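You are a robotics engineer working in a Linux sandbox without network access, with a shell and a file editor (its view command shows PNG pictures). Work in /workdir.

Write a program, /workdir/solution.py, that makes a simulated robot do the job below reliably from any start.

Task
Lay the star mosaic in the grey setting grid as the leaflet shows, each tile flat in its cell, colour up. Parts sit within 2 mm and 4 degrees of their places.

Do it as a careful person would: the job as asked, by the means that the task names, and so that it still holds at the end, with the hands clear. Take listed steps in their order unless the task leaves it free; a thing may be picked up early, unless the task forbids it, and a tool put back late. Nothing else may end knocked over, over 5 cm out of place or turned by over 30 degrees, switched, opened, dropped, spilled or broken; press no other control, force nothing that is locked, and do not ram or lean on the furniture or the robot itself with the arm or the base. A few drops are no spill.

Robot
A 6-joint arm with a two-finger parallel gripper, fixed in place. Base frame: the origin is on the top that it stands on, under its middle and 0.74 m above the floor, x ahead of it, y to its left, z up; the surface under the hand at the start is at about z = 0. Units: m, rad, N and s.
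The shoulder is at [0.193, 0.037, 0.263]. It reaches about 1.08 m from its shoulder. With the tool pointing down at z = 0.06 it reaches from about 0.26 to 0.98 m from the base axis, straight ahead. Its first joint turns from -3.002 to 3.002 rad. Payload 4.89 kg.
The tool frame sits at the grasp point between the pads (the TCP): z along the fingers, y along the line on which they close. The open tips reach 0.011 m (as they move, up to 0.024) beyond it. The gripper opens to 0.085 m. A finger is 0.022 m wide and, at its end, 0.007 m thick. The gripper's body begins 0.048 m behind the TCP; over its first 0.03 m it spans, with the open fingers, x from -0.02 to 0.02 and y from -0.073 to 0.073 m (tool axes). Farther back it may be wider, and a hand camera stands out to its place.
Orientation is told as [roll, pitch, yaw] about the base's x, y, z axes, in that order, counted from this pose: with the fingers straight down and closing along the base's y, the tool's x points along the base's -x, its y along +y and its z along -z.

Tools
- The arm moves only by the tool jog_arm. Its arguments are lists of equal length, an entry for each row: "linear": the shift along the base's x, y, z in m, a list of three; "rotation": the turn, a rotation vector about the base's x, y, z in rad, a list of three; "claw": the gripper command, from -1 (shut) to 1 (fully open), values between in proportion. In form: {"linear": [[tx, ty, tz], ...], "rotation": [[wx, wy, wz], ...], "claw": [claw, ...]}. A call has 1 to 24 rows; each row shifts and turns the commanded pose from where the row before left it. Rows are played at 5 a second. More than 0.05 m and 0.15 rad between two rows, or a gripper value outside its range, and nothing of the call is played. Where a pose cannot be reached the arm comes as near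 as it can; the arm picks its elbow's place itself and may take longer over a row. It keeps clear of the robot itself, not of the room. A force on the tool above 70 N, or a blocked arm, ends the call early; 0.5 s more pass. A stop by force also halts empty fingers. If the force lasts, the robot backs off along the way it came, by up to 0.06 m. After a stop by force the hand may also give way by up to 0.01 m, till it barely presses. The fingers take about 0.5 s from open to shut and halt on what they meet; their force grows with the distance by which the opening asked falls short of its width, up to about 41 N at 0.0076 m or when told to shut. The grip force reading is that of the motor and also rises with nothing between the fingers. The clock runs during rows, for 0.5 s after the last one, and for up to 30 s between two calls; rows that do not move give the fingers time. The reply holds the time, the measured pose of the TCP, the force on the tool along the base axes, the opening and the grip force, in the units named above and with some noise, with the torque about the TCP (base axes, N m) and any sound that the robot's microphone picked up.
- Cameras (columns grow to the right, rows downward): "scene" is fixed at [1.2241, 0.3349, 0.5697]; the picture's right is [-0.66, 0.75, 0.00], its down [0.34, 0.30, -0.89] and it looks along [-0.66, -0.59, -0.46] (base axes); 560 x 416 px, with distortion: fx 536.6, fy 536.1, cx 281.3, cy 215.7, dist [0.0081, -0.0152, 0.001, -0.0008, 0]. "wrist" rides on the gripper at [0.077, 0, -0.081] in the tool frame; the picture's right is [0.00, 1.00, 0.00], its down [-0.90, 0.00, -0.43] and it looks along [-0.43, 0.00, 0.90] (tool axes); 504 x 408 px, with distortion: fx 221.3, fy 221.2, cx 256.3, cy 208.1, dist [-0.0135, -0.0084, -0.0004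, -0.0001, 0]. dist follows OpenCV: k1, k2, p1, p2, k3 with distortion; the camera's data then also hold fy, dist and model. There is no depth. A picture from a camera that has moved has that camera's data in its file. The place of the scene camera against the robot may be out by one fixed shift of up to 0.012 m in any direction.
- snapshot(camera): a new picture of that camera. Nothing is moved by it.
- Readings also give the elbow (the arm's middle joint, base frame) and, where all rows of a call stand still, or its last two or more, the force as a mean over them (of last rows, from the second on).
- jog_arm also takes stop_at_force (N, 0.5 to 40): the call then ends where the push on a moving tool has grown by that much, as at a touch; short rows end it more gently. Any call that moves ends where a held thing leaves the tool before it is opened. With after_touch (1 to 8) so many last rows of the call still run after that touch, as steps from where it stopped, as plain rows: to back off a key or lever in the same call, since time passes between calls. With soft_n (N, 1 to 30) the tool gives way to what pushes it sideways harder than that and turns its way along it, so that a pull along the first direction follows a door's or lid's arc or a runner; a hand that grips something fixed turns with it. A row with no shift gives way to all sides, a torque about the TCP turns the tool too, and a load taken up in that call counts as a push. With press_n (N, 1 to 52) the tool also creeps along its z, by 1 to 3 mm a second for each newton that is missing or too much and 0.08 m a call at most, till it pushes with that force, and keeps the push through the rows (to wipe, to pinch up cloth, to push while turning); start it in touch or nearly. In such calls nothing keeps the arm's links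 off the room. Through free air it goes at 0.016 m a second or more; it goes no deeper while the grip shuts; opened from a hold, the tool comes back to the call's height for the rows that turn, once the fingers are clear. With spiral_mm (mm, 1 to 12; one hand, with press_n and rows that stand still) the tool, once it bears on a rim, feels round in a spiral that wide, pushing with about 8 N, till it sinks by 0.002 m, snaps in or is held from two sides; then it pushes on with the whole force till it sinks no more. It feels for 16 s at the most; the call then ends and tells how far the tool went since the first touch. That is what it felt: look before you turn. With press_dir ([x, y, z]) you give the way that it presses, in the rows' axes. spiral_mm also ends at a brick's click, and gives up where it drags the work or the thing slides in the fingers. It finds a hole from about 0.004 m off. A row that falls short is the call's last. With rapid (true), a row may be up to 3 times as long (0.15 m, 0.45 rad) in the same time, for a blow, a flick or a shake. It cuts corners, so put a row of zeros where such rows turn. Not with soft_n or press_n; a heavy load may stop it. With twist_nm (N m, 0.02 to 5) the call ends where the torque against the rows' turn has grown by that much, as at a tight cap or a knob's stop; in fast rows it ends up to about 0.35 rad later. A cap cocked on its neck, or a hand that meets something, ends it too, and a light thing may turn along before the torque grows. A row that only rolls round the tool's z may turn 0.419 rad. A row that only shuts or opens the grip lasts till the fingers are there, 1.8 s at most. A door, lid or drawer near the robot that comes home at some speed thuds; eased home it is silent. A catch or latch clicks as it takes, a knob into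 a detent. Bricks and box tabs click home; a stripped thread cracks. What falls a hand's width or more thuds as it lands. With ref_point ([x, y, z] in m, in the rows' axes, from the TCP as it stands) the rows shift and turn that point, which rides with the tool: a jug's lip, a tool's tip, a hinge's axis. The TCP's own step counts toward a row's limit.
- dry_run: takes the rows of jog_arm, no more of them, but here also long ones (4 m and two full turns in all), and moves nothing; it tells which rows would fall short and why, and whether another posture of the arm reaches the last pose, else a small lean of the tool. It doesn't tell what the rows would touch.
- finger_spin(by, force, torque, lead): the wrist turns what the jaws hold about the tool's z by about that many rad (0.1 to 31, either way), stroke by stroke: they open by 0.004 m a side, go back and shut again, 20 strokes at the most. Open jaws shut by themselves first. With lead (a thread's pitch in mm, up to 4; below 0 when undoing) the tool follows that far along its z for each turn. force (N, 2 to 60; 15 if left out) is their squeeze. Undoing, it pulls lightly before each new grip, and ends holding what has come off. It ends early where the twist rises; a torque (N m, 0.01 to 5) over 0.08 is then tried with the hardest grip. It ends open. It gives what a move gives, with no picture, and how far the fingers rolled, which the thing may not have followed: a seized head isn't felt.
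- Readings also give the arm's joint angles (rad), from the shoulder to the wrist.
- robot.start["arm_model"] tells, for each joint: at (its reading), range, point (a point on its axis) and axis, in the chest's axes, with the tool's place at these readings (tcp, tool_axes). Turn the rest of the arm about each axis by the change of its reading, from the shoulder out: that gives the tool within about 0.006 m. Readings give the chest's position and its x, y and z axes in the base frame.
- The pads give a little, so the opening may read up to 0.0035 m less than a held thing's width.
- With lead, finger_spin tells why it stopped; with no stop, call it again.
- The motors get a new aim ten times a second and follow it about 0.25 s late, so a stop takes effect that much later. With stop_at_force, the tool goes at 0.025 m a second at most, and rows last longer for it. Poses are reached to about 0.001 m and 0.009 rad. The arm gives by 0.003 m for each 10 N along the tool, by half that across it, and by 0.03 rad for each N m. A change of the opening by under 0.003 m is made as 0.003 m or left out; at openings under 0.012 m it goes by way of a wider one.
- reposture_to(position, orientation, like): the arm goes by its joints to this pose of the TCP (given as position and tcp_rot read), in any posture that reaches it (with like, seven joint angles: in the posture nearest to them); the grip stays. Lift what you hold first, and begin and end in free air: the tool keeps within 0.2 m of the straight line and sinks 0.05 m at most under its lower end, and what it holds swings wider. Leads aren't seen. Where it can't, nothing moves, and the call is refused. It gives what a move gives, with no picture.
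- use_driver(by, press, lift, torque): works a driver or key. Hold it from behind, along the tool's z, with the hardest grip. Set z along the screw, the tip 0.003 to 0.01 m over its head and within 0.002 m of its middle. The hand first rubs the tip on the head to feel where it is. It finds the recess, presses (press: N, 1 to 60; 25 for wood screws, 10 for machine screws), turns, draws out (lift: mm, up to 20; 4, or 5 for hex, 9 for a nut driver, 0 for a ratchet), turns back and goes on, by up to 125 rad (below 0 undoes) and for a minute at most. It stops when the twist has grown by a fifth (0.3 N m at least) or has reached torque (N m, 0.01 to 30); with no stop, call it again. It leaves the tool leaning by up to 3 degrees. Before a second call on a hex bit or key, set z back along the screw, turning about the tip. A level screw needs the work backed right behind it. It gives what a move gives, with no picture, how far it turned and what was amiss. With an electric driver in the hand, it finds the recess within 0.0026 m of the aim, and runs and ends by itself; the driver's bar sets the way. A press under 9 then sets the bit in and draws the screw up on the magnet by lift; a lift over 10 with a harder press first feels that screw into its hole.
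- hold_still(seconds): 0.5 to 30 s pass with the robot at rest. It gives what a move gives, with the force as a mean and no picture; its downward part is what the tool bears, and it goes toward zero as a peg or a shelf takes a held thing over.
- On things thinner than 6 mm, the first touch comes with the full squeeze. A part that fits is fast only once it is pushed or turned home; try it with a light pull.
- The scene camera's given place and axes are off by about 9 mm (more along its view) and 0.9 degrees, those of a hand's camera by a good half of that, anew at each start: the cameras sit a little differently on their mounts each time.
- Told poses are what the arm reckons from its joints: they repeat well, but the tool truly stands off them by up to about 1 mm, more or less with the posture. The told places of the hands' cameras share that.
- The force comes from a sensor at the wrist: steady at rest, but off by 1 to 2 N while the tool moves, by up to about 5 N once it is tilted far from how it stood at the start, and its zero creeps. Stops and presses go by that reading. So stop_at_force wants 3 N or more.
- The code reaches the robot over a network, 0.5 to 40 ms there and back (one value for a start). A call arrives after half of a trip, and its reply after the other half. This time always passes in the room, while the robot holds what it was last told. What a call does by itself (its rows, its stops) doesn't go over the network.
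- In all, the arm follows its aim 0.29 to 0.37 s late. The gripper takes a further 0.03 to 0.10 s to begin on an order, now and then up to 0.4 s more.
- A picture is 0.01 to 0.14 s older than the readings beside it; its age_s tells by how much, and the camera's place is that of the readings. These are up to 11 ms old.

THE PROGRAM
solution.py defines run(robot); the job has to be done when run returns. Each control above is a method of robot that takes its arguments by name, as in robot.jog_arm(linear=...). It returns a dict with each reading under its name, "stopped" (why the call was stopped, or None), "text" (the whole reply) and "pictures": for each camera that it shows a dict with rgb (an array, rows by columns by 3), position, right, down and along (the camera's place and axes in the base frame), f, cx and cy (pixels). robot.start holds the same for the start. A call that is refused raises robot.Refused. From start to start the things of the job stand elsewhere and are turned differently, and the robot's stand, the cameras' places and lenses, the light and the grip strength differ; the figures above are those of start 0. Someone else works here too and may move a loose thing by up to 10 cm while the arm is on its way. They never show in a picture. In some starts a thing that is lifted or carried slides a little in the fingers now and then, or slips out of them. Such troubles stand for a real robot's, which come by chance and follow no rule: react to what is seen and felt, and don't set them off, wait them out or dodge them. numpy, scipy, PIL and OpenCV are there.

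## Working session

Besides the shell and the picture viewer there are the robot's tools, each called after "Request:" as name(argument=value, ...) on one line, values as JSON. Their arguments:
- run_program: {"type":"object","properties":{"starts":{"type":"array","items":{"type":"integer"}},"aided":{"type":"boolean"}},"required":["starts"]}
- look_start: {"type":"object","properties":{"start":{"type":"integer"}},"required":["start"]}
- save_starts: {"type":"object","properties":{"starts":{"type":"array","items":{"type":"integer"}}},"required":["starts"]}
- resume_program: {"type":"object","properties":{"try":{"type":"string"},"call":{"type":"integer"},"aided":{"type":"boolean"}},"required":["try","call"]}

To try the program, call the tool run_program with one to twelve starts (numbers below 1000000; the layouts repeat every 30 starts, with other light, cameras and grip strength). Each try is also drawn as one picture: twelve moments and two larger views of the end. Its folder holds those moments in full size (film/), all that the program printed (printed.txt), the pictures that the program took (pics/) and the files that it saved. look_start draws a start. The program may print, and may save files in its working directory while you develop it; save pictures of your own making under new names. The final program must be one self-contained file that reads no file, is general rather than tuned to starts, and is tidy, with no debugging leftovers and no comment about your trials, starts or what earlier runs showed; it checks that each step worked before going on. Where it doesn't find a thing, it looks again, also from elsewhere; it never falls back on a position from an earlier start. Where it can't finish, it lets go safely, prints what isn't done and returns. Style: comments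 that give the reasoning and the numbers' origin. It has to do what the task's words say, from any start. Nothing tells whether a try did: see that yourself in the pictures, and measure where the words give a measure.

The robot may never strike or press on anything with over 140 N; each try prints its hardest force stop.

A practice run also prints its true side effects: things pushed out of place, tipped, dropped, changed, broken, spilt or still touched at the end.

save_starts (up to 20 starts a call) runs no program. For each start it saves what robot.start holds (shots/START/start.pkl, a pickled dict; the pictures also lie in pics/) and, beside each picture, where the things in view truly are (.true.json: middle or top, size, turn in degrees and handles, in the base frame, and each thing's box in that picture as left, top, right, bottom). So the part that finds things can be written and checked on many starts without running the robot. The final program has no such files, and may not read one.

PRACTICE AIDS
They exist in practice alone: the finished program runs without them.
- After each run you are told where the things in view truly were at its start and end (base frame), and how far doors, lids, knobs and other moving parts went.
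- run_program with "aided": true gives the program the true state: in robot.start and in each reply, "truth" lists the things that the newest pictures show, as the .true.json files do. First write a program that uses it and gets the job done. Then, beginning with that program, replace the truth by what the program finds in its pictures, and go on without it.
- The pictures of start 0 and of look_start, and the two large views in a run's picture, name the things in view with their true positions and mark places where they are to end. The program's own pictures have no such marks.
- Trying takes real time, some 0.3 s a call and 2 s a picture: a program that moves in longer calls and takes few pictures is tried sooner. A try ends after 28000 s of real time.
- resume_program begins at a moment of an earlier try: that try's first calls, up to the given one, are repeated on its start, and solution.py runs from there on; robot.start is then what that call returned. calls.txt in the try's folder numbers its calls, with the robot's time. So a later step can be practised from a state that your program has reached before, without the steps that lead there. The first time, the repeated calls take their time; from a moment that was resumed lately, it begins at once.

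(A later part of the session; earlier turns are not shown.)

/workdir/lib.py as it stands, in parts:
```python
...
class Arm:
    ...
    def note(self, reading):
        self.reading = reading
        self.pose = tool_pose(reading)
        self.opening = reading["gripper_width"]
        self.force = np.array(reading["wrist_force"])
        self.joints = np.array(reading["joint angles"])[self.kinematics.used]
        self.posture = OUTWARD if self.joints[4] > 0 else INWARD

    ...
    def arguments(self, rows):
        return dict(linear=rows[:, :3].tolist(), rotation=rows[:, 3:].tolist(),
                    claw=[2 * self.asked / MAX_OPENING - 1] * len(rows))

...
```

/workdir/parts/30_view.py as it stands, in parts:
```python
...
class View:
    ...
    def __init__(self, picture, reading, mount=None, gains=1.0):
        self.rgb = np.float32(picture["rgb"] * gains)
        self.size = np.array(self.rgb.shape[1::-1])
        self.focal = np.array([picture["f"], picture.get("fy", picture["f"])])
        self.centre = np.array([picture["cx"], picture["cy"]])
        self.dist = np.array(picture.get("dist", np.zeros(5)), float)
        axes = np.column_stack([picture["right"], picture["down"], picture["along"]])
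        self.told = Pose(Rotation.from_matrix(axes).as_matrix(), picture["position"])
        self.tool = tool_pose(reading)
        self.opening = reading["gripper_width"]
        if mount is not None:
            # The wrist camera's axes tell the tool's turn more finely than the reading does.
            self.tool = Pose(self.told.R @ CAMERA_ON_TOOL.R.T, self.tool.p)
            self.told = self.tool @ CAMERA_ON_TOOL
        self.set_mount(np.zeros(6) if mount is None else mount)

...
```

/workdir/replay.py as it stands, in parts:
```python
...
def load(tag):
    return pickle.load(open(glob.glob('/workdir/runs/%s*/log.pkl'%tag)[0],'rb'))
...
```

```bash
cd /workdir; cat parts/70_scene.py
```

```text
# ---------------------------------------------------------------- looking round
# Leans of the tool for a look, as turns about the line from the robot's column and across it.
# A negative turn across the line points the tool outward, which adds to the reach.
LEANS = [(0, 0), (0, -0.3), (0, 0.3), (0.3, 0), (-0.3, 0),
         (0, -0.6), (0, 0.6), (0.6, 0), (-0.6, 0), (0.45, 0.45), (-0.45, 0.45)]
ROOM_STEP = 0.005
HIGH_LOOK = 0.52            # from this far the whole hand stays above the leaflet's top


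def sight_pose(point, distance, axes):
    """The tool's pose that shows `point` in the middle of what the fingers leave free of the
    picture, 0.25 rad from the tool's axis."""
    sight = distance * np.array([-np.sin(0.25), 0, np.cos(0.25)])
    return Pose(axes, point - axes @ (sight + CAMERA_ON_TOOL.p))


class Scene:
    """What is known of the table, and the looks that find it out."""

    def __init__(self, arm):
        self.arm = arm
        self.grid = self.leaflet = None
        self.laid = []          # (kind, number of the cell)
        self.tiles = []
        self.surveys = []
        self.screens = robot_solids(arm.kinematics.shoulder)[:3]   # they hide the table

    def cell(self, kind, index):
        return self.grid @ kind.cells[index]

    def free_cells(self, kind):
        return [index for index in range(4) if (kind, index) not in self.laid]

    def cell_near(self, tile):
        """The number of the free cell that this tile misses by less than 8 mm, or None."""
        for index in self.free_cells(tile.kind):
            cell = self.cell(tile.kind, index)
            over = Pose(levelled(tile.pose).R, at_height(tile.pose.p, cell.p[2]))
            if tile.kind.apart(over, cell) < 0.008 and tile.pose.p[2] < cell.p[2] + 0.012:
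                return index
        return None

    def laid_solids(self, only=None):
        return [self.cell(kind, index)(kind.solid) for kind, index in self.laid
                if only in (None, kind)]

    def hidden(self, view, kind):
        """The pixels in which no loose tile of this kind is to be sought."""
        return grown(view.hand, 2) | view.outline(self.screens + self.laid_solids(kind), 1)

    def look_at(self, point, distance, yaws=None, leans=LEANS, wanted=None):
        """A view of `point` from the first pose that can be reached and whose line of sight,
        back from the point, is `wanted`; or None."""
        arm = self.arm
        if yaws is None:
            now = np.arctan2(-arm.aim.R[1, 0], -arm.aim.R[0, 0])
            yaws = now + np.radians([0, 45, -45, 90, -90, 135, -135, 180])
        opening = None if len(arm.load) else MAX_OPENING
        postures = [OUTWARD] if arm.posture == OUTWARD else [INWARD] + [OUTWARD] * (not len(arm.load))
        outline = arm.outline(arm.opening)
        for lean, yaw in itertools.product(leans, yaws):
            axes = turn(turn_z(arm.bearing(point)) @ at_height(lean, 0)) @ turn_z(yaw) @ TOOL_DOWN
            pose = sight_pose(point, distance, axes)
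            if pose(outline)[:, 2].min() < TRAVEL_Z:
                continue
            if wanted and not wanted(unit(pose(CAMERA_ON_TOOL.p) - point)):
                continue
            if any(arm.travel(pose, posture, opening) for posture in postures):
                return arm.look()
        return None

    def lookouts(self):
        """Points that cover all that the arm can reach, those nearest the grid first."""
        middle = np.array([0.45, -0.15, 0]) if self.grid is None else self.grid.p
        points = [at_height(self.arm.kinematics.shoulder, 0) + radius * turn_z(bearing)[:, 0]
                  for radius, step in ((0.38, 0.8), (0.78, 0.45))
                  for bearing in step * np.arange(-4, 5) if abs(bearing) < 1.9]
        return [at_height(middle, 0)] + sorted(points, key=lambda p: np.linalg.norm(p - middle))

    def find_grid(self):
        """Seek the grid from the lookouts, at first or after it has been moved."""
        for point in self.lookouts():
            view = self.look_at(point, HIGH_LOOK, leans=LEANS[:2])
            grid = view and search_grid(view, self.laid, np.radians(np.arange(0, 90, 3)))
            if grid is None:
                continue
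            if self.grid is not None:
                # Keep the cells' numbers: of the four quarter turns take the nearest.
                twist = turn_of(grid.R @ self.grid.R.T)[2]
                grid = Pose(turn_z(wrap(twist, np.pi / 2)) @ self.grid.R,
                            at_height(grid.p, self.grid.p[2]))
            if self.refit_grid(view, grid, [], (5, 3, 2), 0.01):
                return view
        raise Stuck("the grid is not to be seen")

    def refit_grid(self, view, grid, solids, reaches, spread):
        """Measure the grid anew in this view, near `grid`. Returns whether it was there."""
        laid = [(grid @ kind.cells[index])(kind.solid) for kind, index in self.laid]
        hidden = view.hand | view.outline(laid + solids + self.screens)
        grid, share, count = refine_grid(view, grid, hidden, reaches, spread)
        if share < 0.5 or count < 25:
            return False
        self.grid = grid
        return True

    def check_grid(self, view, solids=()):
        """Whether this close view shows the grid where it was; if not, it is sought anew."""
        if self.refit_grid(view, self.grid, list(solids), (5, 2.5, 1.5), 0.003):
            return True
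        dbg("  GRID LOST")  #DEV
        self.find_grid()
        return False

    def find_leaflet(self, views):
        for point in self.lookouts()[1:5]:
            self.leaflet, score = find_leaflet(views, self.grid)
            if score > 0.36:
                break
            views += filter(None, [self.look_at(point, HIGH_LOOK, leans=LEANS[:2])])
        # The sheet is found to 2 cm. Its stand fills the space behind it.
        sheet = self.leaflet(LEAFLET * 1.07)
        behind = at_height(sheet, 0) - 0.06 * unit(at_height(self.leaflet.R[:, 2], 0))
        self.screens.append(np.vstack([sheet, behind]))
        self.arm.fences.append(fence(self.screens[-1], 0.018))

    def calibrate(self):
        """Find the camera's mount from views of the empty grid all round, some leaning."""
        arm, views = self.arm, []
        yaws = arm.bearing(self.grid.p) + np.linspace(-2.9, 2.3, 7)
        for number, yaw in enumerate(yaws if arm.joints[5] > 0 else yaws[::-1]):
            views += filter(None, [self.look_at(self.grid.p, 0.23, [yaw],
                                                np.roll(LEANS[:5], -number, 0))])
        if len(views) < 3:
            raise Trouble("the grid cannot be seen from enough sides")
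        mount, grid, share = calibrate(views, self.grid, arm.mount)
        dbg("calibrated", len(views), "%.2f" % share)  #DEV
        if share < 0.75:
            raise Trouble("the views of the grid do not agree")
        arm.mount, self.grid = mount, grid
        arm.gains = arm.gains * white_balance(views, self.grid)

    def over_grid(self, point, margin=0.0):
        return np.abs(self.grid.inverse()(point)[:2]).max() < WOOD_HALF + margin

    def highest_rest(self, point):
        """The highest level on which a loose tile can rest at this point."""
        return FLOOR_Z + TILE_THICK if self.over_grid(point, 0.04) else BOARD_THICK

    def spots(self, view, hidden, kind, centre, half):
        """The patches of this colour that are seen steeply enough and are within reach."""
        spots = [spot for spot in tile_spots(view, kind, hidden, centre, half)
                 if np.linalg.norm(view.rise(spot[0])) < 2.2 and np.linalg.norm(spot[0]) < 1.2]
        if kind.tint is None:
            # A white tile on the grid has to stand out from its grey floor, by a sixth or more.
            corners = [cell.p * [1, 1, 0] for cell in KINDS[3].cells]
            pixels = view.project(self.grid(np.array(corners)))
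            columns, rows = np.int32(pixels[view.shows(pixels, hidden)]).T
            levels = cv2.blur(view.likeness(kind), (5, 5))[rows, columns]
            floor = np.median(levels) if len(levels) else np.inf
            spots = [(point, floor - 0.1 if self.over_grid(point) else low, high)
                     for point, low, high in spots
                     if high > floor + 0.15 or not self.over_grid(point)]
        return spots

    def enter(self, tile):
        """Put a tile on the list, in place of what was known less surely of the same one."""
        known = [other for other in self.tiles if other.kind is tile.kind and other is not tile
                 and (other.covers(tile.pose.p) or tile.covers(other.pose.p))]
        if all(tile.trust >= other.trust for other in known):
            tile.failures = max(other.failures for other in known + [tile])
            self.tiles = [other for other in self.tiles if other not in known + [tile]] + [tile]

    def note_tiles(self, view, kinds, centre, half):
        """Enter the tiles that this view shows, taking them all as flat for now."""
        for kind in kinds:
            hidden, found = self.hidden(view, kind), []
            for spot in self.spots(view, hidden, kind, centre, half):
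                point, low, high = spot
                if any(tile.covers(point) for tile in found):
                    continue
                pose, score = guess_tile(view, hidden, kind, spot, (0.0,), self.highest_rest(point))
                pose, fit = refine_tile([view], [hidden], kind, pose, LYING / 2, (2, 1.5))
                if score > 0.35:
                    trust = score * (0.2 + 0.7 * fit) * min(1, (high - low) / 0.6)
                    found.append(Tile(kind, levelled(pose), trust))
                    self.enter(found[-1])

    def measure(self, tile, views):
        """Measure the tile in the last view and as many before it as show it. If it has been
        moved, take the nearest of its kind. Returns the number of views that agree on it."""
        kind = tile.kind
        hiddens = [self.hidden(view, kind) for view in views]
        if len(views) > 1 or self.over_grid(tile.pose.p):
            pose, fit, count = settle_tile(views, hiddens, kind, tile.pose)
            dbg("   follow %.2f" % fit, count, "tilt %.0f" % np.degrees(pose.tilt))  #DEV
            if fit > 0.8 and tile.trust == 1:
                tile.pose = pose
                return count
        spots = self.spots(views[-1], hiddens[-1], kind, tile.pose.p, 0.16)
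        others = [other for other in self.tiles if other.kind is kind and other is not tile]
        spots = [spot for spot in spots
                 if tile.covers(spot[0]) or not any(other.covers(spot[0]) for other in others)]
        for spot in sorted(spots, key=lambda spot: np.linalg.norm(spot[0] - tile.pose.p))[:3]:
            pose, count = measure_tile(views, hiddens, kind, spot, self.highest_rest(spot[0]))
            if count:
                tile.pose, tile.trust = pose, 1.0
                self.enter(tile)
                return count
        return 0

    def survey(self):
        """Look over the boards, which lie on either side of the grid, along the leaflet."""
        for side in (1, -1):
            point = at_height(self.grid.p + side * 0.3 * self.leaflet.R[:, 0], 0)
            view = self.look_at(point, 0.45)
            if view:
                self.surveys.append(view)
                self.note_tiles(view, KINDS, point, 0.42)

    def clutter(self, loose):
        """Fences round the grid, the laid tiles and those of `loose` that are surely there."""
        span = (-WOOD_HALF, WOOD_HALF)
        solids = [self.grid(box(span, span, (-FLOOR_Z, RIB_HIGH)))] + self.laid_solids()
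        return [fence(solid, 0.001)
                for solid in solids + [tile.solid for tile in loose if tile.trust > 0.5]]

    def room(self):
        """A lattice of points on the table, and how far each is from anything but bare wood."""
        free = False
        for view in self.surveys:
            hidden = view.hand | view.outline(self.screens, 4)
            rgb, valid, world = view.from_above(cv2.GaussianBlur(view.rgb, (0, 0), 1.5), hidden,
                                                self.grid.p, 0.6, ROOM_STEP, 0.0)
            # Table and wood are brown, unlike the floor of the room; any edge shows in the hue.
            hue = rgb / (rgb.sum(2, keepdims=True) + 25)
            uneven = cv2.morphologyEx(hue, cv2.MORPH_GRADIENT, np.ones((3, 3))).max(2) > 0.02
            free = free | valid & ~uneven & (hue[..., 0] - hue[..., 1] > 0.035)
        free = np.uint8(free & (np.abs(self.grid.inverse()(world)[..., :2]).max(2) > WOOD_HALF))
        for tile in self.tiles:
            if tile.trust > 0.3:
                corners = (tile.solid - world[0, 0])[:, :2] / ROOM_STEP
                cv2.fillConvexPoly(free, cv2.convexHull(np.int32(np.rint(corners))), 0)
        free[[0, -1]] = free[:, [0, -1]] = 0
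        return world, ROOM_STEP * cv2.distanceTransform(free, cv2.DIST_L2, 5)

    def free_places(self, rim, start, farthest):
        """Points and turns at which a shape with this rim has 20 mm of room all round, which
        the fingers need. They lie from 0.36 m to `farthest` from the robot's column, and
        come in the order of the detour between `start` and the grid."""
        world, room = self.room()
        points = world[::5, ::5].reshape(-1, 3)
        reach = np.linalg.norm((points - self.arm.kinematics.shoulder)[:, :2], axis=1)
        points = points[(reach > 0.36) & (reach < farthest)]
        detour = (np.linalg.norm(points - start, axis=1)
                  + 1.2 * np.linalg.norm(points - self.grid.p, axis=1))
        places = []
        for yaw in np.radians(np.arange(-180, 180, 30)):
            at = np.float32((points[:, None] + rim @ turn_z(yaw).T - world[0, 0]) / ROOM_STEP)
            least = cv2.remap(room, at[..., 0], at[..., 1], cv2.INTER_LINEAR).min(1)
            # Up to 15 mm more room is worth a detour.
            costs = detour + 0.03 * abs(yaw) - 10 * np.minimum(least, 0.035)
            places += [(costs[k], points[k], yaw) for k in np.flatnonzero(least > 0.02)]
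        return [place[1:] for place in sorted(places, key=lambda place: place[0])]
```

```bash
cd /workdir; cat parts/80_job.py; cat dev_record.py; cat hook.py sm.py
```

```text
# ---------------------------------------------------------------- the job
STAND_OFF = 0.065           # from here the camera has the whole tile ahead of the fingers
HOVER = TILE_THICK + 0.005  # a tile this far over its seat clears its neighbours
PATIENCE = 14               # rounds in a row without a tile laid before giving up


class Job:
    """Picks the tiles and sets them. `tile`, `grasp` and `held` tell what is in the hand."""

    def __init__(self, robot):
        self.arm = Arm(robot)
        self.scene = Scene(self.arm)
        self.tile = self.grasp = self.held = None
        self.seated = None      # the level at which the finger tips meet a laid tile
        self.barred = []        # poses and postures for setting that the robot has declined
        self.looks = 0          # looks for a missing tile since the last one was laid

    def prepare(self, start):
        arm, scene = self.arm, self.scene
        views = [View(start["pictures"]["scene"], start),
                 View(start["pictures"]["wrist"], start, arm.mount)]
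        arm.move([Pose(arm.pose.R, at_height(arm.pose.p, max(arm.pose.p[2], 0.38)))])
        views.append(scene.find_grid())
        scene.find_leaflet(views)
        for tries_left in (2, 1, 0):
            try:
                scene.calibrate()
                self.gauge_fingers()
                break
            except Trouble as trouble:
                dbg("TROUBLE", trouble)  #DEV
                if not tries_left:
                    raise Stuck(trouble)
                arm.raise_to(TRAVEL_Z)
                scene.find_grid()
        scene.survey()
        dbg("mount", np.round(arm.mount, 4), np.round(scene.grid.p, 4), np.round(turn_of(scene.grid.R), 4))  #DEV
        dbg([[round(float(t.trust), 2) for t in scene.tiles if t.kind is k] for k in KINDS])  #DEV

    def gauge_fingers(self):
        """Views alone leave the camera's height over the finger tips unsure by a millimetre.
        Settle it by both seeing and touching the floor of a square cell."""
        arm, scene = self.arm, self.scene
        for cell, grip in itertools.product(KINDS[3].cells, KINDS[3].grips):
            floor = Pose((cell @ grip.frame).R, at_height(cell.p, 0))
            tool = scene.grid @ floor @ tool_at(TOOL_DOWN, np.zeros(3), PROBE_OPENING)
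            if not arm.travel(tool.shifted(0.045 * UP), OUTWARD, PROBE_OPENING, [tool]):
                continue
            if scene.refit_grid(arm.look(), scene.grid, [], (3, 2, 1.5), 0.003):
                level = self.feel_level((scene.grid @ floor).p, 0.005)
                error = level - (scene.grid @ floor).p[2]
                dbg("gauge %.2f level %.1f" % (1000 * error, 1000 * level))  #DEV
                arm.mount[3:] -= error * CAMERA_ON_TOOL.R[2]
                scene.grid = scene.grid.shifted(error * UP)
                self.seated = level + TILE_THICK
                arm.raise_to(TRAVEL_Z)
                return
        raise Trouble("the floor of the grid cannot be touched")

    def feel_level(self, point, depth):
        """The height at which the closed finger tips meet something, down to `depth` under
        this point. The tool is upright and near by."""
        arm = self.arm
        tool = tool_at(arm.aim.R, point, PROBE_OPENING)
        # The tips reach farther as they close, so they first get 9 mm over the point.
        above = Pose(tool.R, at_height(tool.p, max(arm.aim.p[2], tool.p[2] + 0.009)))
        if np.linalg.norm(above.p - arm.aim.p) > 0.002:
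            arm.move([Pose(tool.R, at_height(arm.aim.p, above.p[2])), above], step=0.02)
        if above.p[2] < tool.p[2] + 0.03:
            arm.grip(PROBE_OPENING)
        if not arm.feel(tool.shifted(-depth * UP), PROBE_OPENING, depth + 0.007):
            raise Trouble("nothing is to be felt where a face should be")
        return arm.pose.p[2] - tip_reach(PROBE_OPENING)

    # ------------------------------------------------------------ picking
    def settings(self, kind, held, width, posture):
        """The ways to set a tile that is held so, by the arm's model, the handiest first:
        (number of the cell, the tile's pose in the grid's frame)."""
        arm, ways = self.arm, []
        outline = np.vstack([arm.outline(width), held(kind.solid)])
        for index, same in itertools.product(self.scene.free_cells(kind), kind.alike):
            seat = kind.cells[index] @ same
            tool = self.scene.grid @ seat @ held.inverse()
            if any(side == posture and np.linalg.norm(tool.p - pose.p) < 0.01
                   and np.linalg.norm(turn_of(tool.R @ pose.R.T)) < 0.2
                   for pose, side in self.barred):
                continue
            joints = [arm.clear_joints(pose, posture, outline)
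                      for pose in (tool, tool.shifted(0.04 * UP))]
            if joints[0] is not None and joints[1] is not None:
                ways.append((abs(joints[0][5] - arm.joints[5]), index, seat))
        return [way[1:] for way in sorted(ways, key=lambda way: way[0])]

    def setting_grasps(self, kind, posture):
        return [grasp for grasp in upright_grasps(kind)
                if self.settings(kind, grasp.held, grasp.width, posture)]

    def plans(self, tile):
        """Grasps and postures for this tile, the best first. Each failure changes the choice."""
        arm = self.arm
        if tile.flat and tile.failures % 3 < 2:
            for posture in (arm.posture, -arm.posture):
                grasps = sorted(self.setting_grasps(tile.kind, posture),
                                key=lambda grasp: -np.trace((tile.pose @ grasp.tool).R @ arm.aim.R.T))
                yield from ((grasp, posture) for grasp in np.roll(grasps, -tile.failures))
        random = np.random.default_rng(tile.failures)
        grasps = sorted(fetching_grasps(tile),
                        key=lambda grasp: grasp.cost + 0.2 * tile.failures * random.random())
        yield from ((grasp, posture) for posture in (OUTWARD, INWARD) for grasp in grasps)

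    def stand_over(self, tile):
        """Go to where the best grasp that is free and in reach begins. Returns it, or None."""
        arm = self.arm
        # A neighbour may have been moved; in the end only touch can rule a grasp out.
        clutter = self.scene.clutter([other for other in self.scene.tiles
                                      if other is not tile and tile.failures < 4])
        for grasp, posture in self.plans(tile):
            tool = tile.pose @ grasp.tool
            fingers = tool(tip_points(grasp.width, grasp.opening))
            rest = tool(np.vstack(hand_boxes(grasp.opening)[2:] + [HAND_BULK]))
            if clearance(np.vstack([fingers, rest]), clutter) < 0 or rest[:, 2].min() < 0.014:
                continue
            if arm.travel(tool.shifted(-STAND_OFF * tool.R[:, 2]), posture, grasp.opening, [tool]):
                return grasp
        return None

    def study(self, tile):
        """Look at the tile from close by till its pose is sure: once if it lies flat and has
        given no trouble, else from two sides. Returns the last view, or None if it is gone."""
        arm, scene, views = self.arm, self.scene, []
        view = arm.look() if self.stand_over(tile) else scene.look_at(tile.pose.p, 0.2)
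        while view and len(views) < 5:
            views.append(view)
            expected = tile.pose.p
            count = scene.measure(tile, views[-3:])
            if count and np.linalg.norm(tile.pose.p - expected) > 0.03:
                views, wanted = views[-1:], None
            elif count >= 2 or count and (tile.flat and not tile.failures
                                          or scene.cell_near(tile) is not None):
                return view
            else:
                # A tile that shows no face may stand on its side, facing any way.
                taken = np.array([unit(view.camera.p - tile.pose.p) for view in views])

                def wanted(sight):
                    if count:
                        return (taken @ sight).max() < 0.92 and sight @ tile.pose.R[:, 2] > 0.45
                    return (taken @ sight).max() < 0.75
            view = scene.look_at(tile.pose.p, 0.2, wanted=wanted)
        return None

    def pick(self, tile, view):
        """Take the tile that `view` showed and lift it."""
        arm, scene, kind = self.arm, self.scene, tile.kind
        grasp = self.stand_over(tile)
        tile.failures += 1
        if grasp is None:
            raise Trouble(f"a {kind.name} cannot be reached")
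        start = arm.aim
        if grasp.upright:
            # A picture tells the height only roughly, and with it the place along its ray.
            # No face lies lower than that of a tile on the table.
            seen = tile.pose.p[2]
            error = self.feel_level(tile.pose.p, np.clip(seen - 0.013, 0.004, 0.016)) - seen
            pose, fit = refine_tile([view], [scene.hidden(view, kind)], kind,
                                    tile.pose.shifted(error * view.rise(tile.pose.p)),
                                    LYING * [1, 1, 1, 1, 1, 0.001], (2.5, 1.5))
            dbg("  felt %.1f top %.1f fit %.2f" % (1000 * error, 1000 * (seen + error), fit))  #DEV
            if fit < 0.5:
                raise Trouble(f"the {kind.name} is not at the height at which it was seen")
            tile.pose = levelled(pose)
            arm.move([(tile.pose @ grasp.tool).shifted((PINCH + 0.004) * UP)], grasp.opening)
        tool = tile.pose @ grasp.tool
        if arm.feel(tool, slow=0.009 if grasp.upright else 0.02):
            raise Trouble(f"a finger met something beside the {kind.name}")
        if grasp.upright and abs(arm.pose.p[2] - tool.p[2]) > 0.0005:
            arm.move([arm.aim.shifted((tool.p[2] - arm.pose.p[2]) * UP)])
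        # Asking for 9 mm less than the width gives the full squeeze.
        arm.grip(grasp.width - 0.009)
        dbg("  grip", "up" * grasp.upright, arm.posture, "cost %.2f" % grasp.cost, arm.opening, arm.reading["grip_force"], np.round(1000 * (tool.inverse() @ arm.pose).p, 1), "tilt %.0f" % np.degrees(tool.tilt))  #DEV
        if abs(arm.opening - grasp.width) > (0.002 if grasp.upright else 0.005):
            raise Trouble(f"the fingers did not close on the sides of the {kind.name}")
        # The pads centre the tile between them; along them it stays where it was.
        missed = (arm.pose.inverse() @ tile.pose).p - grasp.tool.inverse().p
        self.tile, self.grasp = tile, grasp
        self.hold(grasp.held.shifted(missed * [1, 0, 1]))
        scene.tiles.remove(tile)
        arm.move([arm.aim.shifted(0.004 * UP), start], step=0.02)
        self.check_grip()
        tile.failures = 0

    def hold(self, held):
        self.held = held
        self.arm.load = np.zeros((0, 3)) if held is None else held(self.tile.kind.solid)

    def gripping(self):
        return self.arm.opening > self.arm.asked + 0.003 and self.arm.reading["grip_force"] > 8

    def check_grip(self):
        if not self.gripping():
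            raise Trouble(f"the {self.tile.kind.name} has slipped out of the fingers")

    def let_go(self):
        """Open the fingers; the tile is then a loose one again, about where it was held."""
        self.tile.pose = levelled(self.arm.pose @ self.held)
        self.scene.enter(self.tile)
        self.hold(None)
        self.arm.grip(self.arm.opening + 0.006)

    # ------------------------------------------------------------ setting
    def measure_held(self, view):
        """Measure the tile in the hand. Returns whether it is still held well for setting."""
        kind, hidden = self.tile.kind, grown(view.hand, 2)
        pose = view.tool @ self.held
        # Touch gave its height in the fingers and the pads give its turn.
        tight = np.array([0.005, 0.005, 0.008, 0.0015, 0.0015, 0.0002])
        firm, firm_fit = refine_tile([view], [hidden], kind, pose, tight, (5, 2.5, 1.5))
        loose, loose_fit = refine_tile([view], [hidden], kind, firm, LEANING / 3, (5, 2.5, 1.5))
        d, e = pose.inverse() @ firm, firm.inverse() @ loose  #DEV
        dbg("  held %.2f" % firm_fit, np.round(d.p * 1000, 2), "%.1f" % (1000 * turn_of(d.R)[2]), "loose %.2f" % loose_fit, np.round(e.p * 1000, 1), np.round(np.degrees(turn_of(e.R)), 1))  #DEV
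        slid = loose_fit > firm_fit + 0.08 and kind.apart(firm, loose) > 0.003
        self.hold(view.tool.inverse() @ (loose if slid else firm))
        return firm_fit > 0.5 and not slid

    def hover(self):
        """Bring the held tile over a free cell. Returns the cell's number and the tile's pose
        in it, or None if the tile, as it is held, cannot be brought to any."""
        arm = self.arm
        for index, seat in self.settings(self.tile.kind, self.held, self.grasp.width, arm.posture):
            tool = self.scene.grid @ seat @ self.held.inverse()
            if arm.travel(tool.shifted(HOVER * UP), arm.posture, None, [tool]):
                self.check_grip()
                return index, seat
            self.barred.append((tool, arm.posture))
        return None

    def set_down(self):
        """Let the held tile go into a free cell. Returns the cell's number, or None if the
        tile has to be taken anew for that."""
        arm, scene = self.arm, self.scene
        for _ in range(3):
            setting = self.hover()
            if setting is None:
                return None
            index, seat = setting
            view = arm.look()
            if not self.measure_held(view):
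                return None
            before = scene.grid @ seat  #DEV
            if not scene.check_grid(view, [view.tool(arm.load)]):
                continue
            dbg("  cell", index, np.round(1000 * ((scene.grid @ seat).p - before.p), 2))  #DEV
            tool = scene.grid @ seat @ self.held.inverse()
            tool = self.inject(tool)  #DEV
            arm.move([tool.shifted((HOVER - 0.002) * UP)])
            touched = arm.feel(tool.shifted(-0.001 * UP), slow=HOVER)
            self.check_grip()
            dbg("  stop", touched, np.round(1000 * (arm.pose.p - tool.p), 2), "%.1f" % (1000 * turn_of(arm.pose.R @ tool.R.T)[2]))  #DEV
            # The finger tips land on the neighbours with the tile a pinch's depth over its seat.
            if arm.pose.p[2] < tool.p[2] + PINCH + 0.0025:
                self.let_go()
                return index
            arm.move([tool.shifted(HOVER * UP)], step=0.02)
        return None

    def inject(self, tool):  #DEV
        return tool  #DEV

    def confirm(self, tile, index):
        """Feel whether the tile lies flat in this cell: one that rests on a rib is at least
        2 mm too high in its middle."""
        scene = self.scene
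        middle = at_height(scene.cell(tile.kind, index).p, self.seated)
        raised = self.feel_level(middle, 0.004) - self.seated
        dbg("  SEAT %.1f" % (1000 * raised), "RAISED" * int(raised > .001))  #DEV
        self.arm.raise_to(TRAVEL_Z)
        if not -0.002 < raised < 0.001:
            raise Trouble(f"the {tile.kind.name} does not lie flat in its cell")
        scene.tiles.remove(tile)
        scene.laid.append((tile.kind, index))
        self.looks = 0

    def push_home(self, tile, index, view):
        """Slide a tile that lies just beside its cell into it, with the finger tips on its face."""
        arm, scene, kind = self.arm, self.scene, tile.kind
        tile.failures += 1
        if not scene.check_grid(view, [tile.solid]):
            raise Trouble("the grid has been moved")
        lying = levelled(tile.pose)
        seat = max((scene.cell(kind, index) @ same for same in kind.alike),
                   key=lambda seat: np.trace(seat.R @ lying.R.T))
        for posture, grip in itertools.product((arm.posture, -arm.posture), kind.grips):
            tool = tool_at((lying @ grip.frame).R @ TOOL_DOWN, lying.p, PROBE_OPENING)
            if arm.travel(tool.shifted(0.04 * UP), posture, PROBE_OPENING, [tool]):
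                break
        else:
            raise Trouble(f"the {kind.name} cannot be reached")
        level = self.feel_level(lying.p, lying.p[2] - self.seated + 0.004)
        if level < self.seated + 0.001:
            return
        # The tips, 11 mm to each side, meet a leaning face above its middle. It is the
        # tile's back that has to come over the cell.
        error = level - 0.011 * tile.pose.tilt - lying.p[2]
        back = tile.pose(-TILE_THICK * UP) + error * view.rise(lying.p)
        shift = at_height(seat.p - back, 0)
        twist = turn_of(seat.R @ lying.R.T)[2]
        dbg("  push", np.round(1000 * shift, 1), "%.1f deg" % np.degrees(twist), "level %.1f" % (1000 * (level - self.seated)))  #DEV
        # The arm and the pads give by about a millimetre before the tile follows.
        target = Pose(turn_z(twist) @ arm.aim.R, arm.aim.p + shift + 0.001 * unit(shift))
        arm.play(np.vstack([np.zeros((4, 6)), arm.rows([arm.aim, target], 0.001, 0.02)]), press_n=8)

    # ------------------------------------------------------------ parking
    def park(self):
        """Lay the held tile down flat on a free spot from which it can be taken upright."""
        arm, scene, kind = self.arm, self.scene, self.tile.kind
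        axes = resting_turns(self.held)
        axes = turn_z(turn_of(arm.aim.R @ axes.T)[2]) @ axes
        solid = arm.load @ axes.T
        foot = at_height(solid.mean(0), solid[:, 2].min())
        rim = levelled(Pose(axes, -foot) @ self.held)(np.vstack([kind.rim, kind.corners]))
        # The folded wrist reaches 0.6 m; the other posture is kept well inside its 0.9 m.
        farthest = 0.82 if self.setting_grasps(kind, OUTWARD) else 0.56
        clutter, uneven = scene.clutter(scene.tiles), []
        for point, yaw in scene.free_places(rim, arm.pose.p, farthest):
            tool = Pose(turn_z(yaw) @ axes, point - turn_z(yaw) @ foot)
            if (any(np.linalg.norm(point - other) < 0.06 for other in uneven)
                    or clearance(tool(arm.outline(arm.opening + 0.006)), clutter) < 0
                    or not arm.travel(tool.shifted(TRAVEL_Z * UP), arm.posture, None, [tool])):
                continue
            self.check_grip()
            touched = arm.feel(tool.shifted(-0.008 * UP), slow=0.025)
            self.check_grip()
            dbg("  park", np.round(point, 3), touched, "%.1f" % (1000 * (arm.pose.p[2] - tool.p[2])))  #DEV
            if touched and arm.pose.p[2] < tool.p[2] + BOARD_THICK + 0.006 + 0.01 * len(uneven):
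                self.let_go()
                arm.grip(arm.opening + 0.008)
                arm.raise_to(TRAVEL_Z)
                return
            uneven.append(point)
            arm.move([tool.shifted(TRAVEL_Z * UP)])
        scene.survey()
        raise Trouble(f"there is no place to put the {kind.name} down")

    # ------------------------------------------------------------ the whole
    def choose(self, kind):
        """The next tile of this kind: first one that lies on the grid, else the surest.
        If none is known, go round the lookouts, twice at the most."""
        scene = self.scene
        while not (tiles := [tile for tile in scene.tiles if tile.kind is kind]):
            lookouts = scene.lookouts()
            if self.looks >= 2 * len(lookouts):
                raise Stuck(f"no further {kind.name} is to be found")
            point = lookouts[self.looks % len(lookouts)]
            self.looks += 1
            if view := scene.look_at(point, 0.4 if self.looks <= len(lookouts) else 0.3):
                scene.note_tiles(view, [kind], point, 0.35)
        return max(tiles, key=lambda tile: tile.trust * (1 + 2 * scene.over_grid(tile.pose.p))
                   - 0.15 * tile.failures)

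    def find(self, kind):
        """The next tile of this kind, measured, and the view of it."""
        while True:
            tile = self.choose(kind)
            dbg("%s at %s t=%.0f" % (kind.name, np.round(tile.pose.p, 3), self.arm.reading["t"]), "f%d" % tile.failures, "%.2f" % tile.trust)  #DEV
            if view := self.study(tile):
                return tile, view
            dbg("  GONE")  #DEV
            self.scene.tiles.remove(tile)

    def lay_one(self, kind):
        tile, view = self.find(kind)
        if tile.failures:
            self.scene.note_tiles(view, KINDS, tile.pose.p, 0.12)
        index = self.scene.cell_near(tile)
        if index is not None and tile.failures % 4 < 3:
            self.push_home(tile, index, view)
        else:
            self.pick(tile, view)
            index = self.set_down() if self.grasp.upright else None
        if index is None:
            self.park()
        else:
            self.confirm(tile, index)

    def recover(self):
        """Make the hand free and clear again. A tile that it has lost is sought under it."""
        arm, scene = self.arm, self.scene
        arm.grip(arm.asked if self.held else arm.opening + 0.006)
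        if self.held and not self.gripping():
            place = (arm.pose @ self.held).p
            self.let_go()
            rest = FLOOR_Z + RIB_HIGH if scene.over_grid(place) else BOARD_THICK / 2
            self.tile.pose.p = at_height(place, rest + TILE_THICK)
        arm.raise_to(TRAVEL_Z)
        if self.held:
            self.park()

    def inspect(self):
        """Look at the mosaic; any tile that is not seen in its cell counts as loose again."""
        scene = self.scene
        view = scene.look_at(scene.grid.p, 0.23)
        if not (view and scene.check_grid(view)):
            raise Trouble("the mosaic is not to be seen where it was")
        for kind, index in list(scene.laid):
            cell = scene.cell(kind, index)
            pose, fit = refine_tile([view], [grown(view.hand, 2)], kind, cell,
                                    LYING * [1, 1, 0.3, 0.5, 0.5, 0.01], (2.5, 1.5))
            off = cell.inverse() @ pose
            dbg("  inspect %s %d %.2f %.1f %.1f" % (kind.name[0], index, fit, 1000 * np.linalg.norm(off.p), np.degrees(turn_of(off.R)[2])))  #DEV
            # The task allows 2 mm and 4 degrees.
            if fit < 0.3 or np.linalg.norm(off.p) > 0.002 or abs(turn_of(off.R)[2]) > np.radians(4):
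                scene.laid.remove((kind, index))
                scene.enter(Tile(kind, cell, 1.0))

    def missing(self):
        return [kind for kind in KINDS if self.scene.free_cells(kind)]

    def lay_all(self):
        """Lay the kinds in the leaflet's order, each one fully before the next."""
        most, idle, troubled = 0, 0, False
        while idle < PATIENCE:
            try:
                if troubled:
                    self.recover()
                    troubled = False
                if self.missing():
                    self.lay_one(self.missing()[0])
                else:
                    self.inspect()
                    if not self.missing():
                        return
            except Trouble as trouble:
                dbg("TROUBLE", trouble)  #DEV
                troubled = True
            idle = 0 if len(self.scene.laid) > most else idle + 1
            most = max(most, len(self.scene.laid))
        raise Stuck("trying again does not help")

    def give_up(self):
        """Leave the hand empty and clear: if there is no free spot, a held tile is lowered
        where it is till it rests on something."""
        arm = self.arm
        with contextlib.suppress(Trouble, Stuck, arm.robot.Refused):
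            if self.seated:
                self.recover()
        with contextlib.suppress(Trouble, arm.robot.Refused):
            if self.held:
                drop = arm.aim(arm.load)[:, 2].min()
                arm.feel(arm.aim.shifted(-drop * UP), slow=0.06)
                self.let_go()
            arm.raise_to(TRAVEL_Z)


def run(robot):
    job = Job(robot)
    try:
        job.prepare(robot.start)
        job.lay_all()
        print("The mosaic is laid.")
    except (Stuck, Trouble, robot.Refused) as reason:
        job.give_up()
        print(f"Stopped, as {reason}. Not laid:", ", ".join(
            f"{len(job.scene.free_cells(kind))} x {kind.name}" for kind in job.missing()) or "none")


class Recorder:
    def __init__(s, robot):
        s.r = robot; s.start = robot.start; s.Refused = robot.Refused
        s.log = [("start", {}, s.strip(robot.start))]
    def strip(s, r):
        r = dict(r)
        if "pictures" in r:
            r["pictures"] = {k: {**v, "rgb": cv2.imencode(".png", v["rgb"], [cv2.IMWRITE_PNG_COMPRESSION, 1])[1]} for k, v in r["pictures"].items()}
        return r
    def __getattr__(s, name):
        def call(**kw):
            try:
                r = getattr(s.r, name)(**kw)
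            except s.Refused as e:
                s.log.append((name, kw, {"refused": str(e)})); raise
            s.log.append((name, kw, s.strip(r)))
            return r
        return call
    def mark(s, *a):
        s.log.append(("mark", {}, a))
    def save(s):
        import pickle
        pickle.dump(s.log, open("log.pkl", "wb"))


_run = run
def run(robot):
    rec = Recorder(robot)
    try:
        _run(rec)
    finally:
        rec.save()


def dbg(*a):
    with open("dbg.txt", "a") as f:
        print(*a, file=f)
"""replay a run with its own solution.py up to robot time T, returning the Job"""
import sys,glob,types,replay,numpy as np
def upto(tag,T,quiet=True,patch=None):
    src=open(glob.glob('/workdir/runs/%s*/solution.py'%tag)[0]).read()
    m=types.ModuleType('sol'); exec(compile(src,'sol','exec'),m.__dict__)
    m.dbg=(lambda *a:None) if quiet else print
    R=replay.Replay(tag); job=m.Job(R); views=[]
    look=m.Arm.look
    def hooked(self):
        v=look(self); v.t=self.reading['t']; views.append(v)
        if v.t>=T: raise replay.End('time')
        return v
    m.Arm.look=hooked
    try: job.prepare(R.start); job.lay_all()
    except replay.End as e: print(e)
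    return m,job,views
"""sm.py tag [from_t [to_t]]: one line per round; -v keeps all"""
import sys,glob,re
a=[x for x in sys.argv[1:] if x!='-v']; V='-v' in sys.argv
for f in sorted(glob.glob('/workdir/runs/%s*/dbg.txt'%a[0])):
    print('==',f.split('/')[-2]); lo=float(a[1]) if len(a)>1 else -1; hi=float(a[2]) if len(a)>2 else 1e9
    rounds=[[]]
    for l in open(f):
        if re.match(r'\w+ \w+ at \[',l): rounds.append([])
        rounds[-1].append(re.sub(r'\s+',' ',l).strip().replace('[ ','[').replace(' ]',']'))
    for r in rounds:
        m=re.search(r't=(\d+)',r[0]) if r else None; t=float(m[1]) if m else 0
        if not lo<=t<=hi: continue
        odd=[l for l in r if re.search('TROUBLE|GONE|RAISED|LOST|push|SLID|drag|NOTE',l)]
        if V: print('; '.join(r)[:1500])
        elif odd or not m: print(r[0][:70],'|','; '.join(l[:110] for l in (odd if m else r[1:])))
```

```bash
cd /workdir; ls runs; cat replay.py; ls runs/017_start47; python sm.py 017_start47
```

```text
003_start0
004_start0
005_start0
006_start17
007_start26
008_start26
009_start26
010_start0
011_start30
012_start0
013_start17
013_start21
013_start22
013_start26
014_start30
015_start0
015_start17
016_start30
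017_start47
017_start51
017_start52
017_start56
import pickle,glob,cv2,numpy as np
def unstrip(r):
    if isinstance(r,dict) and 'pictures' in r:
        r=dict(r); r['pictures']={k:{**v,'rgb':cv2.imdecode(v['rgb'],1)} for k,v in r['pictures'].items()}
    return r
def load(tag):
    return pickle.load(open(glob.glob('/workdir/runs/%s*/log.pkl'%tag)[0],'rb'))
def shots(tag):
    """(index, last reading, snapshot reply, last mark)"""
    log=load(tag); out=[]; reading=log[0][2]; mark=None
    for i,(n,kw,r) in enumerate(log):
        if n=='mark': mark=r
        elif n=='snapshot': out.append((i,reading,unstrip(r),mark))
        elif 'position' in r: reading=r
    return out
class End(BaseException): pass
class Replay:
    class Refused(Exception): pass
    def __init__(s,tag):
        s.log=[e for e in load(tag) if e[0]!='mark']; s.start=unstrip(s.log[0][2]); s.i=0
    def mark(s,*a): pass
    def __getattr__(s,name):
        def call(**kw):
            s.i+=1
            if s.i>=len(s.log) or s.log[s.i][0]!=name: raise End('diverged at %d: %s'%(s.i,name))
            r=s.log[s.i][2]
            if 'refused' in r: raise s.Refused(r['refused'])
            return unstrip(r)
        return call
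calls.txt
dbg.txt
film
film.png
log.pkl
pics
printed.txt
solution.py
== 017_start47
calibrated 7 0.95 | gauge 0.80 level 24.3; mount [0.0011 -0.001 -0.0048 0.0049 -0.0001 0.0017] [0.3529 0.0513 0.0245] [-0.002 0.0014 0.7879]; [[0.84, 0.83, 0.81, 0.72], [0.75, 0.61, 0.7, 0.54], [0.8, 0.78, 0.78, 0.26], [0.86, 0.82, 0.79, 0.8], [0.85, 0
blue diamond at [0.297 0.382 0.026] t=118 f0 0.81 | TROUBLE nothing is to be felt where a face should be
white triangle at [0.106 0.198 0.018] t=493 f0 0.78 | TROUBLE a finger met something beside the white triangle
white triangle at [0.106 0.197 0.018] t=521 f1 1.00 | TROUBLE a finger met something beside the white triangle
white triangle at [0.107 0.196 0.016] t=602 f2 1.00 | TROUBLE a finger met something beside the white triangle
white triangle at [0.107 0.196 0.016] t=622 f3 1.00 | TROUBLE a finger met something beside the white triangle
white triangle at [0.107 0.196 0.016] t=640 f4 1.00 | TROUBLE a finger met something beside the white triangle
white triangle at [0.545 -0.047 0.017] t=661 f0 0.26 | GONE
white triangle at [0.107 0.196 0.017] t=685 f5 1.00 | TROUBLE a finger met something beside the white triangle
white triangle at [0.107 0.196 0.016] t=714 f6 1.00 | TROUBLE a finger met something beside the white triangle
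white triangle at [0.107 0.196 0.016] t=738 f7 1.00 | TROUBLE a finger met something beside the white triangle
white triangle at [0.158 0.127 0.015] t=760 f0 0.27 | GONE
white triangle at [0.107 0.196 0.016] t=780 f8 1.00 | TROUBLE a finger met something beside the white triangle
white triangle at [0.107 0.196 0.016] t=800 f9 1.00 | TROUBLE a finger met something beside the white triangle
white triangle at [0.165 0.127 0.016] t=820 f0 0.25 | GONE
white triangle at [0.107 0.196 0.015] t=840 f10 1.00 | TROUBLE a finger met something beside the white triangle
white triangle at [0.164 0.128 0.015] t=858 f0 0.25 | GONE
white triangle at [0.107 0.196 0.016] t=879 f11 1.00 | TROUBLE a finger met something beside the white triangle
white triangle at [0.158 0.127 0.015] t=899 f0 0.27 | GONE
white triangle at [0.107 0.196 0.016] t=918 f12 1.00 | TROUBLE a finger met something beside the white triangle
white triangle at [0.163 0.128 0.016] t=941 f0 0.26 | TROUBLE a white triangle cannot be reached
white triangle at [0.257 0.051 0.024] t=990 f1 1.00 | GONE
white triangle at [0.107 0.196 0.015] t=998 f13 1.00 | TROUBLE a finger met something beside the white triangle
white triangle at [0.107 0.196 0.016] t=1022 f14 1.00 | TROUBLE a finger met something beside the white triangle
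```

```bash
cd /workdir; python sm.py 017_start51; cat truth.py; cat ed.py; cat mont.py
```

```text
== 017_start51
calibrated 7 0.99 | gauge -0.32 level 23.7; mount [-0.0021 -0.0003 -0.009 0.0016 -0.0007 -0.0037] [0.5052 -0.3773 0.0235] [3.1000e-03 -1.4000e-03 1.4919e+; [[0.83, 0.79, 0.85, 0.78], [0.67, 0.7, 0.72, 0.81], [0.69, 0.75, 0.8, 0.4], [0.86, 0.84, 0.85, 0.78], [0.83, 0
white triangle at [0.938 -0.427 0.026] t=392 f0 0.69 | TROUBLE a finger met something beside the white triangle
white triangle at [0.945 -0.428 0.017] t=412 f1 1.00 | TROUBLE a finger met something beside the white triangle
white triangle at [0.945 -0.428 0.015] t=429 f2 1.00 | TROUBLE a finger met something beside the white triangle
white triangle at [0.945 -0.428 0.015] t=447 f3 1.00 | TROUBLE a finger met something beside the white triangle
white triangle at [0.927 -0.535 0.022] t=465 f0 0.44 | GONE
white triangle at [0.945 -0.428 0.016] t=472 f4 1.00 | TROUBLE a finger met something beside the white triangle
white triangle at [0.924 -0.535 0.024] t=496 f0 0.31 | TROUBLE a white triangle cannot be reached
white triangle at [0.932 -0.544 0.018] t=504 f1 1.00 | GONE
white triangle at [0.945 -0.428 0.015] t=507 f5 1.00 | TROUBLE a finger met something beside the white triangle
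white triangle at [0.929 -0.54 0.016] t=527 f0 0.42 | GONE
white triangle at [0.945 -0.428 0.015] t=532 f6 1.00 | TROUBLE a finger met something beside the white triangle
white triangle at [0.924 -0.535 0.025] t=558 f0 0.40 | TROUBLE a white triangle cannot be reached
white triangle at [0.931 -0.545 0.017] t=566 f1 1.00 | GONE
white triangle at [0.945 -0.428 0.015] t=569 f7 1.00 | TROUBLE a finger met something beside the white triangle
white triangle at [0.923 -0.535 0.023] t=592 f0 0.37 | TROUBLE a white triangle cannot be reached
white triangle at [0.93 -0.545 0.018] t=600 f1 1.00 | GONE
white triangle at [0.945 -0.428 0.015] t=602 f8 1.00 | TROUBLE a finger met something beside the white triangle
white triangle at [0.923 -0.536 0.026] t=624 f0 0.38 | GONE
white triangle at [0.945 -0.428 0.015] t=643 f9 1.00 | TROUBLE a finger met something beside the white triangle
white triangle at [0.922 -0.537 0.025] t=671 f0 0.31 | GONE
white triangle at [0.945 -0.428 0.015] t=684 f10 1.00 | TROUBLE a finger met something beside the white triangle
import json,glob,pickle,numpy as np
from lib import *
def things(s):
    d={}
    for f in glob.glob('/workdir/shots/%d/pics/*true.json'%s):
        for t in json.load(open(f))['things']: d[(t['name'],tuple(t['centre']))]=t
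    return list(d.values())
def tile_of(t):
    """(kind index (0 for any diamond), pose) for flat tiles"""
    n=t['name'][:3]; y=np.radians(t['yaw']); c=np.array(t['centre'])+[0,0,.008]
    if n=='dia': return 0,flat_pose(c,y+3*np.pi/8)
    if n=='tri': return 2,flat_pose(c,y+np.pi/2)
    if n=='squ': return 3,flat_pose(c,y)
    if n=='bor': return 4,flat_pose(c,y+(np.pi/2 if t['size'][0]<t['size'][1] else 0))
    return None,None
def edit(p,*pairs):
    p='/workdir/parts/'+p; s=open(p).read()
    for a,b in pairs:
        if isinstance(a,tuple): a=s[s.index(a[0]):s.index(a[1],s.index(a[0])) if a[1] else None]
        assert s.count(a)==1,(s.count(a),a)
        s=s.replace(a,b)
    open(p,'w').write(s)
import sys,cv2,numpy as np
def mont(files,cols,out,scale=1.0):
    ims=[cv2.imread(f) if isinstance(f,str) else f for f in files]
    ims=[cv2.resize(i,None,fx=scale,fy=scale,interpolation=cv2.INTER_CUBIC) for i in ims]
    h=max(i.shape[0] for i in ims); w=max(i.shape[1] for i in ims)
    rows=(len(ims)+cols-1)//cols
    M=np.zeros((rows*h,cols*w,3),np.uint8)
    for k,i in enumerate(ims):
        M[(k//cols)*h:(k//cols)*h+i.shape[0],(k%cols)*w:(k%cols)*w+i.shape[1]]=i
    cv2.imwrite(out,M)
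if __name__=='__main__':
    mont(sys.argv[4:],int(sys.argv[2]),sys.argv[1],float(sys.argv[3]))
```

```bash
cd /workdir; cat > t_calls.py <<'E'
"""t_calls.py tag t0 t1: the calls in that time"""
import sys,replay,numpy as np
log=replay.load(sys.argv[1]); t0,t1=float(sys.argv[2]),float(sys.argv[3]); t=0
for i,(n,kw,r) in enumerate(log):
    if n=='mark': continue
    if 't' in r: t=r['t']
    if t0<=t<=t1:
        if n=='jog_arm':
            L=np.array(kw['linear']); print(i,'%.1f'%t,'jog',len(L),np.round(L.sum(0)*1000,1),{k:v for k,v in kw.items() if k not in('linear','rotation','claw')},'->',np.round(r['position'],4),np.round(r['tcp_rot'],2),'F',r['wrist_force'],'w',r['gripper_width'],str(r['stopped'])[:100])
        elif n=='dry_run': print(i,'dry',r['text'][:150].replace('\n',' '))
        else: print(i,n)
E
python t_calls.py 017_start47 490 545; python t_calls.py 017_start51 390 430
```

```text
287 491.6 jog 8 [ -0.1  -0.1 -13. ] {'stop_at_force': 4} -> [0.3089 0.0069 0.0644] [0.   0.   2.35] F [0.0, 0.3, 0.7] w 0.0085 stopped in row 7: the force on the tool changed by as much as was asked; the commanded pose now lies
288 492.9 jog 3 [ 0.   0.1 21.9] {} -> [0.3085 0.0072 0.0858] [0.   0.   2.35] F [0.1, 0.1, 0.5] w 0.0085 None
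289 dry every row is in reach
290 497.6 jog 19 [  48.4 -210.4  114. ] {} -> [ 0.3566 -0.2039  0.2   ] [ 0.   -0.    0.97] F [0.4, 0.9, 0.5] w 0.0085 None
291 reposture_to
292 dry every row is in reach
293 507.6 jog 24 [-52.3 360.9 -61.9] {} -> [0.3051 0.1577 0.1384] [-0.26  0.17  0.26] F [0.8, 1.2, 0.8] w 0.0404 None
294 512.4 jog 21 [-231.7   71.9  -50.9] {} -> [0.0731 0.2292 0.0874] [-0.    0.56  2.36] F [0.2, 1.2, 1.7] w 0.0404 None
295 snapshot
296 dry every row is in reach
297 513.8 jog 2 [ 0.4 -0.5 -0.2] {} -> [0.0731 0.2292 0.0874] [-0.    0.56  2.36] F [0.1, 1.1, 1.4] w 0.0404 None
298 518.5 jog 15 [ 24.6 -24.3 -55.4] {'stop_at_force': 4} -> [0.0971 0.2056 0.0337] [-0.    0.56  2.36] F [-0.1, 1.3, 1.7] w 0.0404 stopped in row 15: the force on the tool changed by as much as was asked; the commanded pose now lie
299 519.5 jog 2 [0. 0. 0.] {} -> [0.0971 0.2056 0.0336] [-0.    0.56  2.36] F [-0.7, 1.1, 1.5] w 0.0464 None
300 521.2 jog 5 [-23.6  23.3  52.6] {} -> [0.0732 0.2294 0.0863] [-0.    0.56  2.36] F [0.0, 1.2, 0.9] w 0.0464 None
301 dry every row is in reach
302 526.9 jog 24 [ 0.1 -0.1  7.2] {} -> [0.0733 0.2293 0.0937] [-0.31 -0.47 -0.16] F [-0.2, 1.2, 1.2] w 0.0404 None
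303 528.7 jog 6 [ 0.   0.  -6.5] {} -> [0.0734 0.2293 0.0866] [ 0.   -0.56 -0.78] F [-0.2, 1.2, 1.7] w 0.0404 None
304 snapshot
305 dry every row is in reach
306 532.8 jog 15 [72.3 -4.6 32.5] {} -> [0.146  0.2244 0.1194] [-0.29  0.07 -0.01] F [-0.2, 1.7, 0.5] w 0.0852 None
307 snapshot
308 dry every row is in reach
309 537.3 jog 15 [-71.4   3.6 -32.4] {} -> [0.0742 0.2284 0.0868] [-0.01 -0.56 -0.77] F [-0.1, 1.5, 1.5] w 0.04 None
310 541.8 jog 15 [ 24.5 -24.2 -57.7] {'stop_at_force': 4} -> [0.0971 0.2058 0.0339] [ 0.   -0.56 -0.78] F [-0.5, 1.4, 1.6] w 0.04 stopped in row 13: the force on the tool changed by as much as was asked; the commanded pose now lie
311 542.8 jog 2 [0. 0. 0.] {} -> [0.0971 0.2058 0.0339] [ 0.   -0.56 -0.78] F [-0.7, 1.4, 1.4] w 0.046 None
312 544.5 jog 5 [-23.5  22.9  52.4] {} -> [0.0733 0.2286 0.0866] [ 0.   -0.56 -0.78] F [0.4, 1.1, 1.1] w 0.046 None
313 dry every row is in reach
258 390.2 jog 8 [  0.3   0.1 -13.2] {'stop_at_force': 4} -> [ 0.4996 -0.4401  0.064 ] [-0.   -0.    3.06] F [-0.3, -0.2, 0.2] w 0.0083 stopped in row 7: the force on the tool changed by as much as was asked; the commanded pose now lies
259 391.5 jog 3 [ 0.   0.  22.3] {} -> [ 0.4995 -0.4396  0.0857] [-0.   -0.    3.06] F [-0.2, -0.5, -0.3] w 0.0083 None
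260 dry every row is in reach
261 397.3 jog 24 [235.4 -53.9   7.7] {} -> [ 0.7353 -0.4932  0.0938] [-0.09 -0.1  -0.36] F [0.0, -0.5, 0.3] w 0.0515 None
262 402.6 jog 23 [187.3  70.6   7.1] {} -> [ 0.9223 -0.4233  0.1011] [-0.    0.28  2.24] F [0.1, -0.8, 0.3] w 0.0515 None
263 snapshot
264 dry every row is in reach
265 404.6 jog 4 [ -0.1   7.  -12.6] {} -> [ 0.9225 -0.4164  0.0884] [0.   0.42 2.24] F [0.8, -1.0, 0.7] w 0.0515 None
266 409.4 jog 14 [ 16.4 -20.6 -59.4] {'stop_at_force': 4} -> [ 0.9387 -0.4359  0.0319] [0.   0.42 2.24] F [1.4, -0.9, 1.2] w 0.052 stopped in row 14: the force on the tool changed by as much as was asked; the commanded pose now lie
267 410.5 jog 2 [0. 0. 0.] {} -> [ 0.9387 -0.4359  0.0319] [0.   0.42 2.24] F [1.0, -0.6, 0.5] w 0.058 None
268 411.9 jog 4 [-14.4  18.4  52.4] {} -> [ 0.9246 -0.4171  0.084 ] [0.   0.42 2.24] F [0.7, -1.1, 0.1] w 0.058 None
269 dry every row is in reach
270 413.2 jog 2 [-2.3  1.2  4.1] {} -> [ 0.9218 -0.4167  0.0881] [0.   0.42 2.25] F [1.2, -0.9, 0.4] w 0.052 None
271 snapshot
272 dry every row is in reach
273 417.4 jog 16 [13.8 19.8 40.8] {} -> [ 0.9357 -0.3968  0.1288] [-0.28 -0.13  0.69] F [0.4, -0.8, -0.3] w 0.0848 None
274 snapshot
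275 dry every row is in reach
276 422.1 jog 16 [-13.7 -19.3 -42.9] {} -> [ 0.9224 -0.4156  0.0857] [-0.    0.42  2.24] F [0.9, -0.8, 1.1] w 0.052 None
277 426.5 jog 14 [ 16.4 -20.8 -59.3] {'stop_at_force': 4} -> [ 0.9374 -0.4352  0.0318] [-0.    0.42  2.24] F [1.2, -1.0, 1.5] w 0.052 stopped in row 14: the force on the tool changed by as much as was asked; the commanded pose now lie
278 427.8 jog 2 [0. 0. 0.] {} -> [ 0.9374 -0.4352  0.0318] [-0.    0.42  2.24] F [0.8, -0.5, 0.5] w 0.058 None
279 429.3 jog 4 [-14.6  18.1  52.5] {} -> [ 0.9226 -0.4167  0.0844] [-0.    0.42  2.24] F [0.8, -0.9, 0.5] w 0.058 None
280 dry every row is in reach
```

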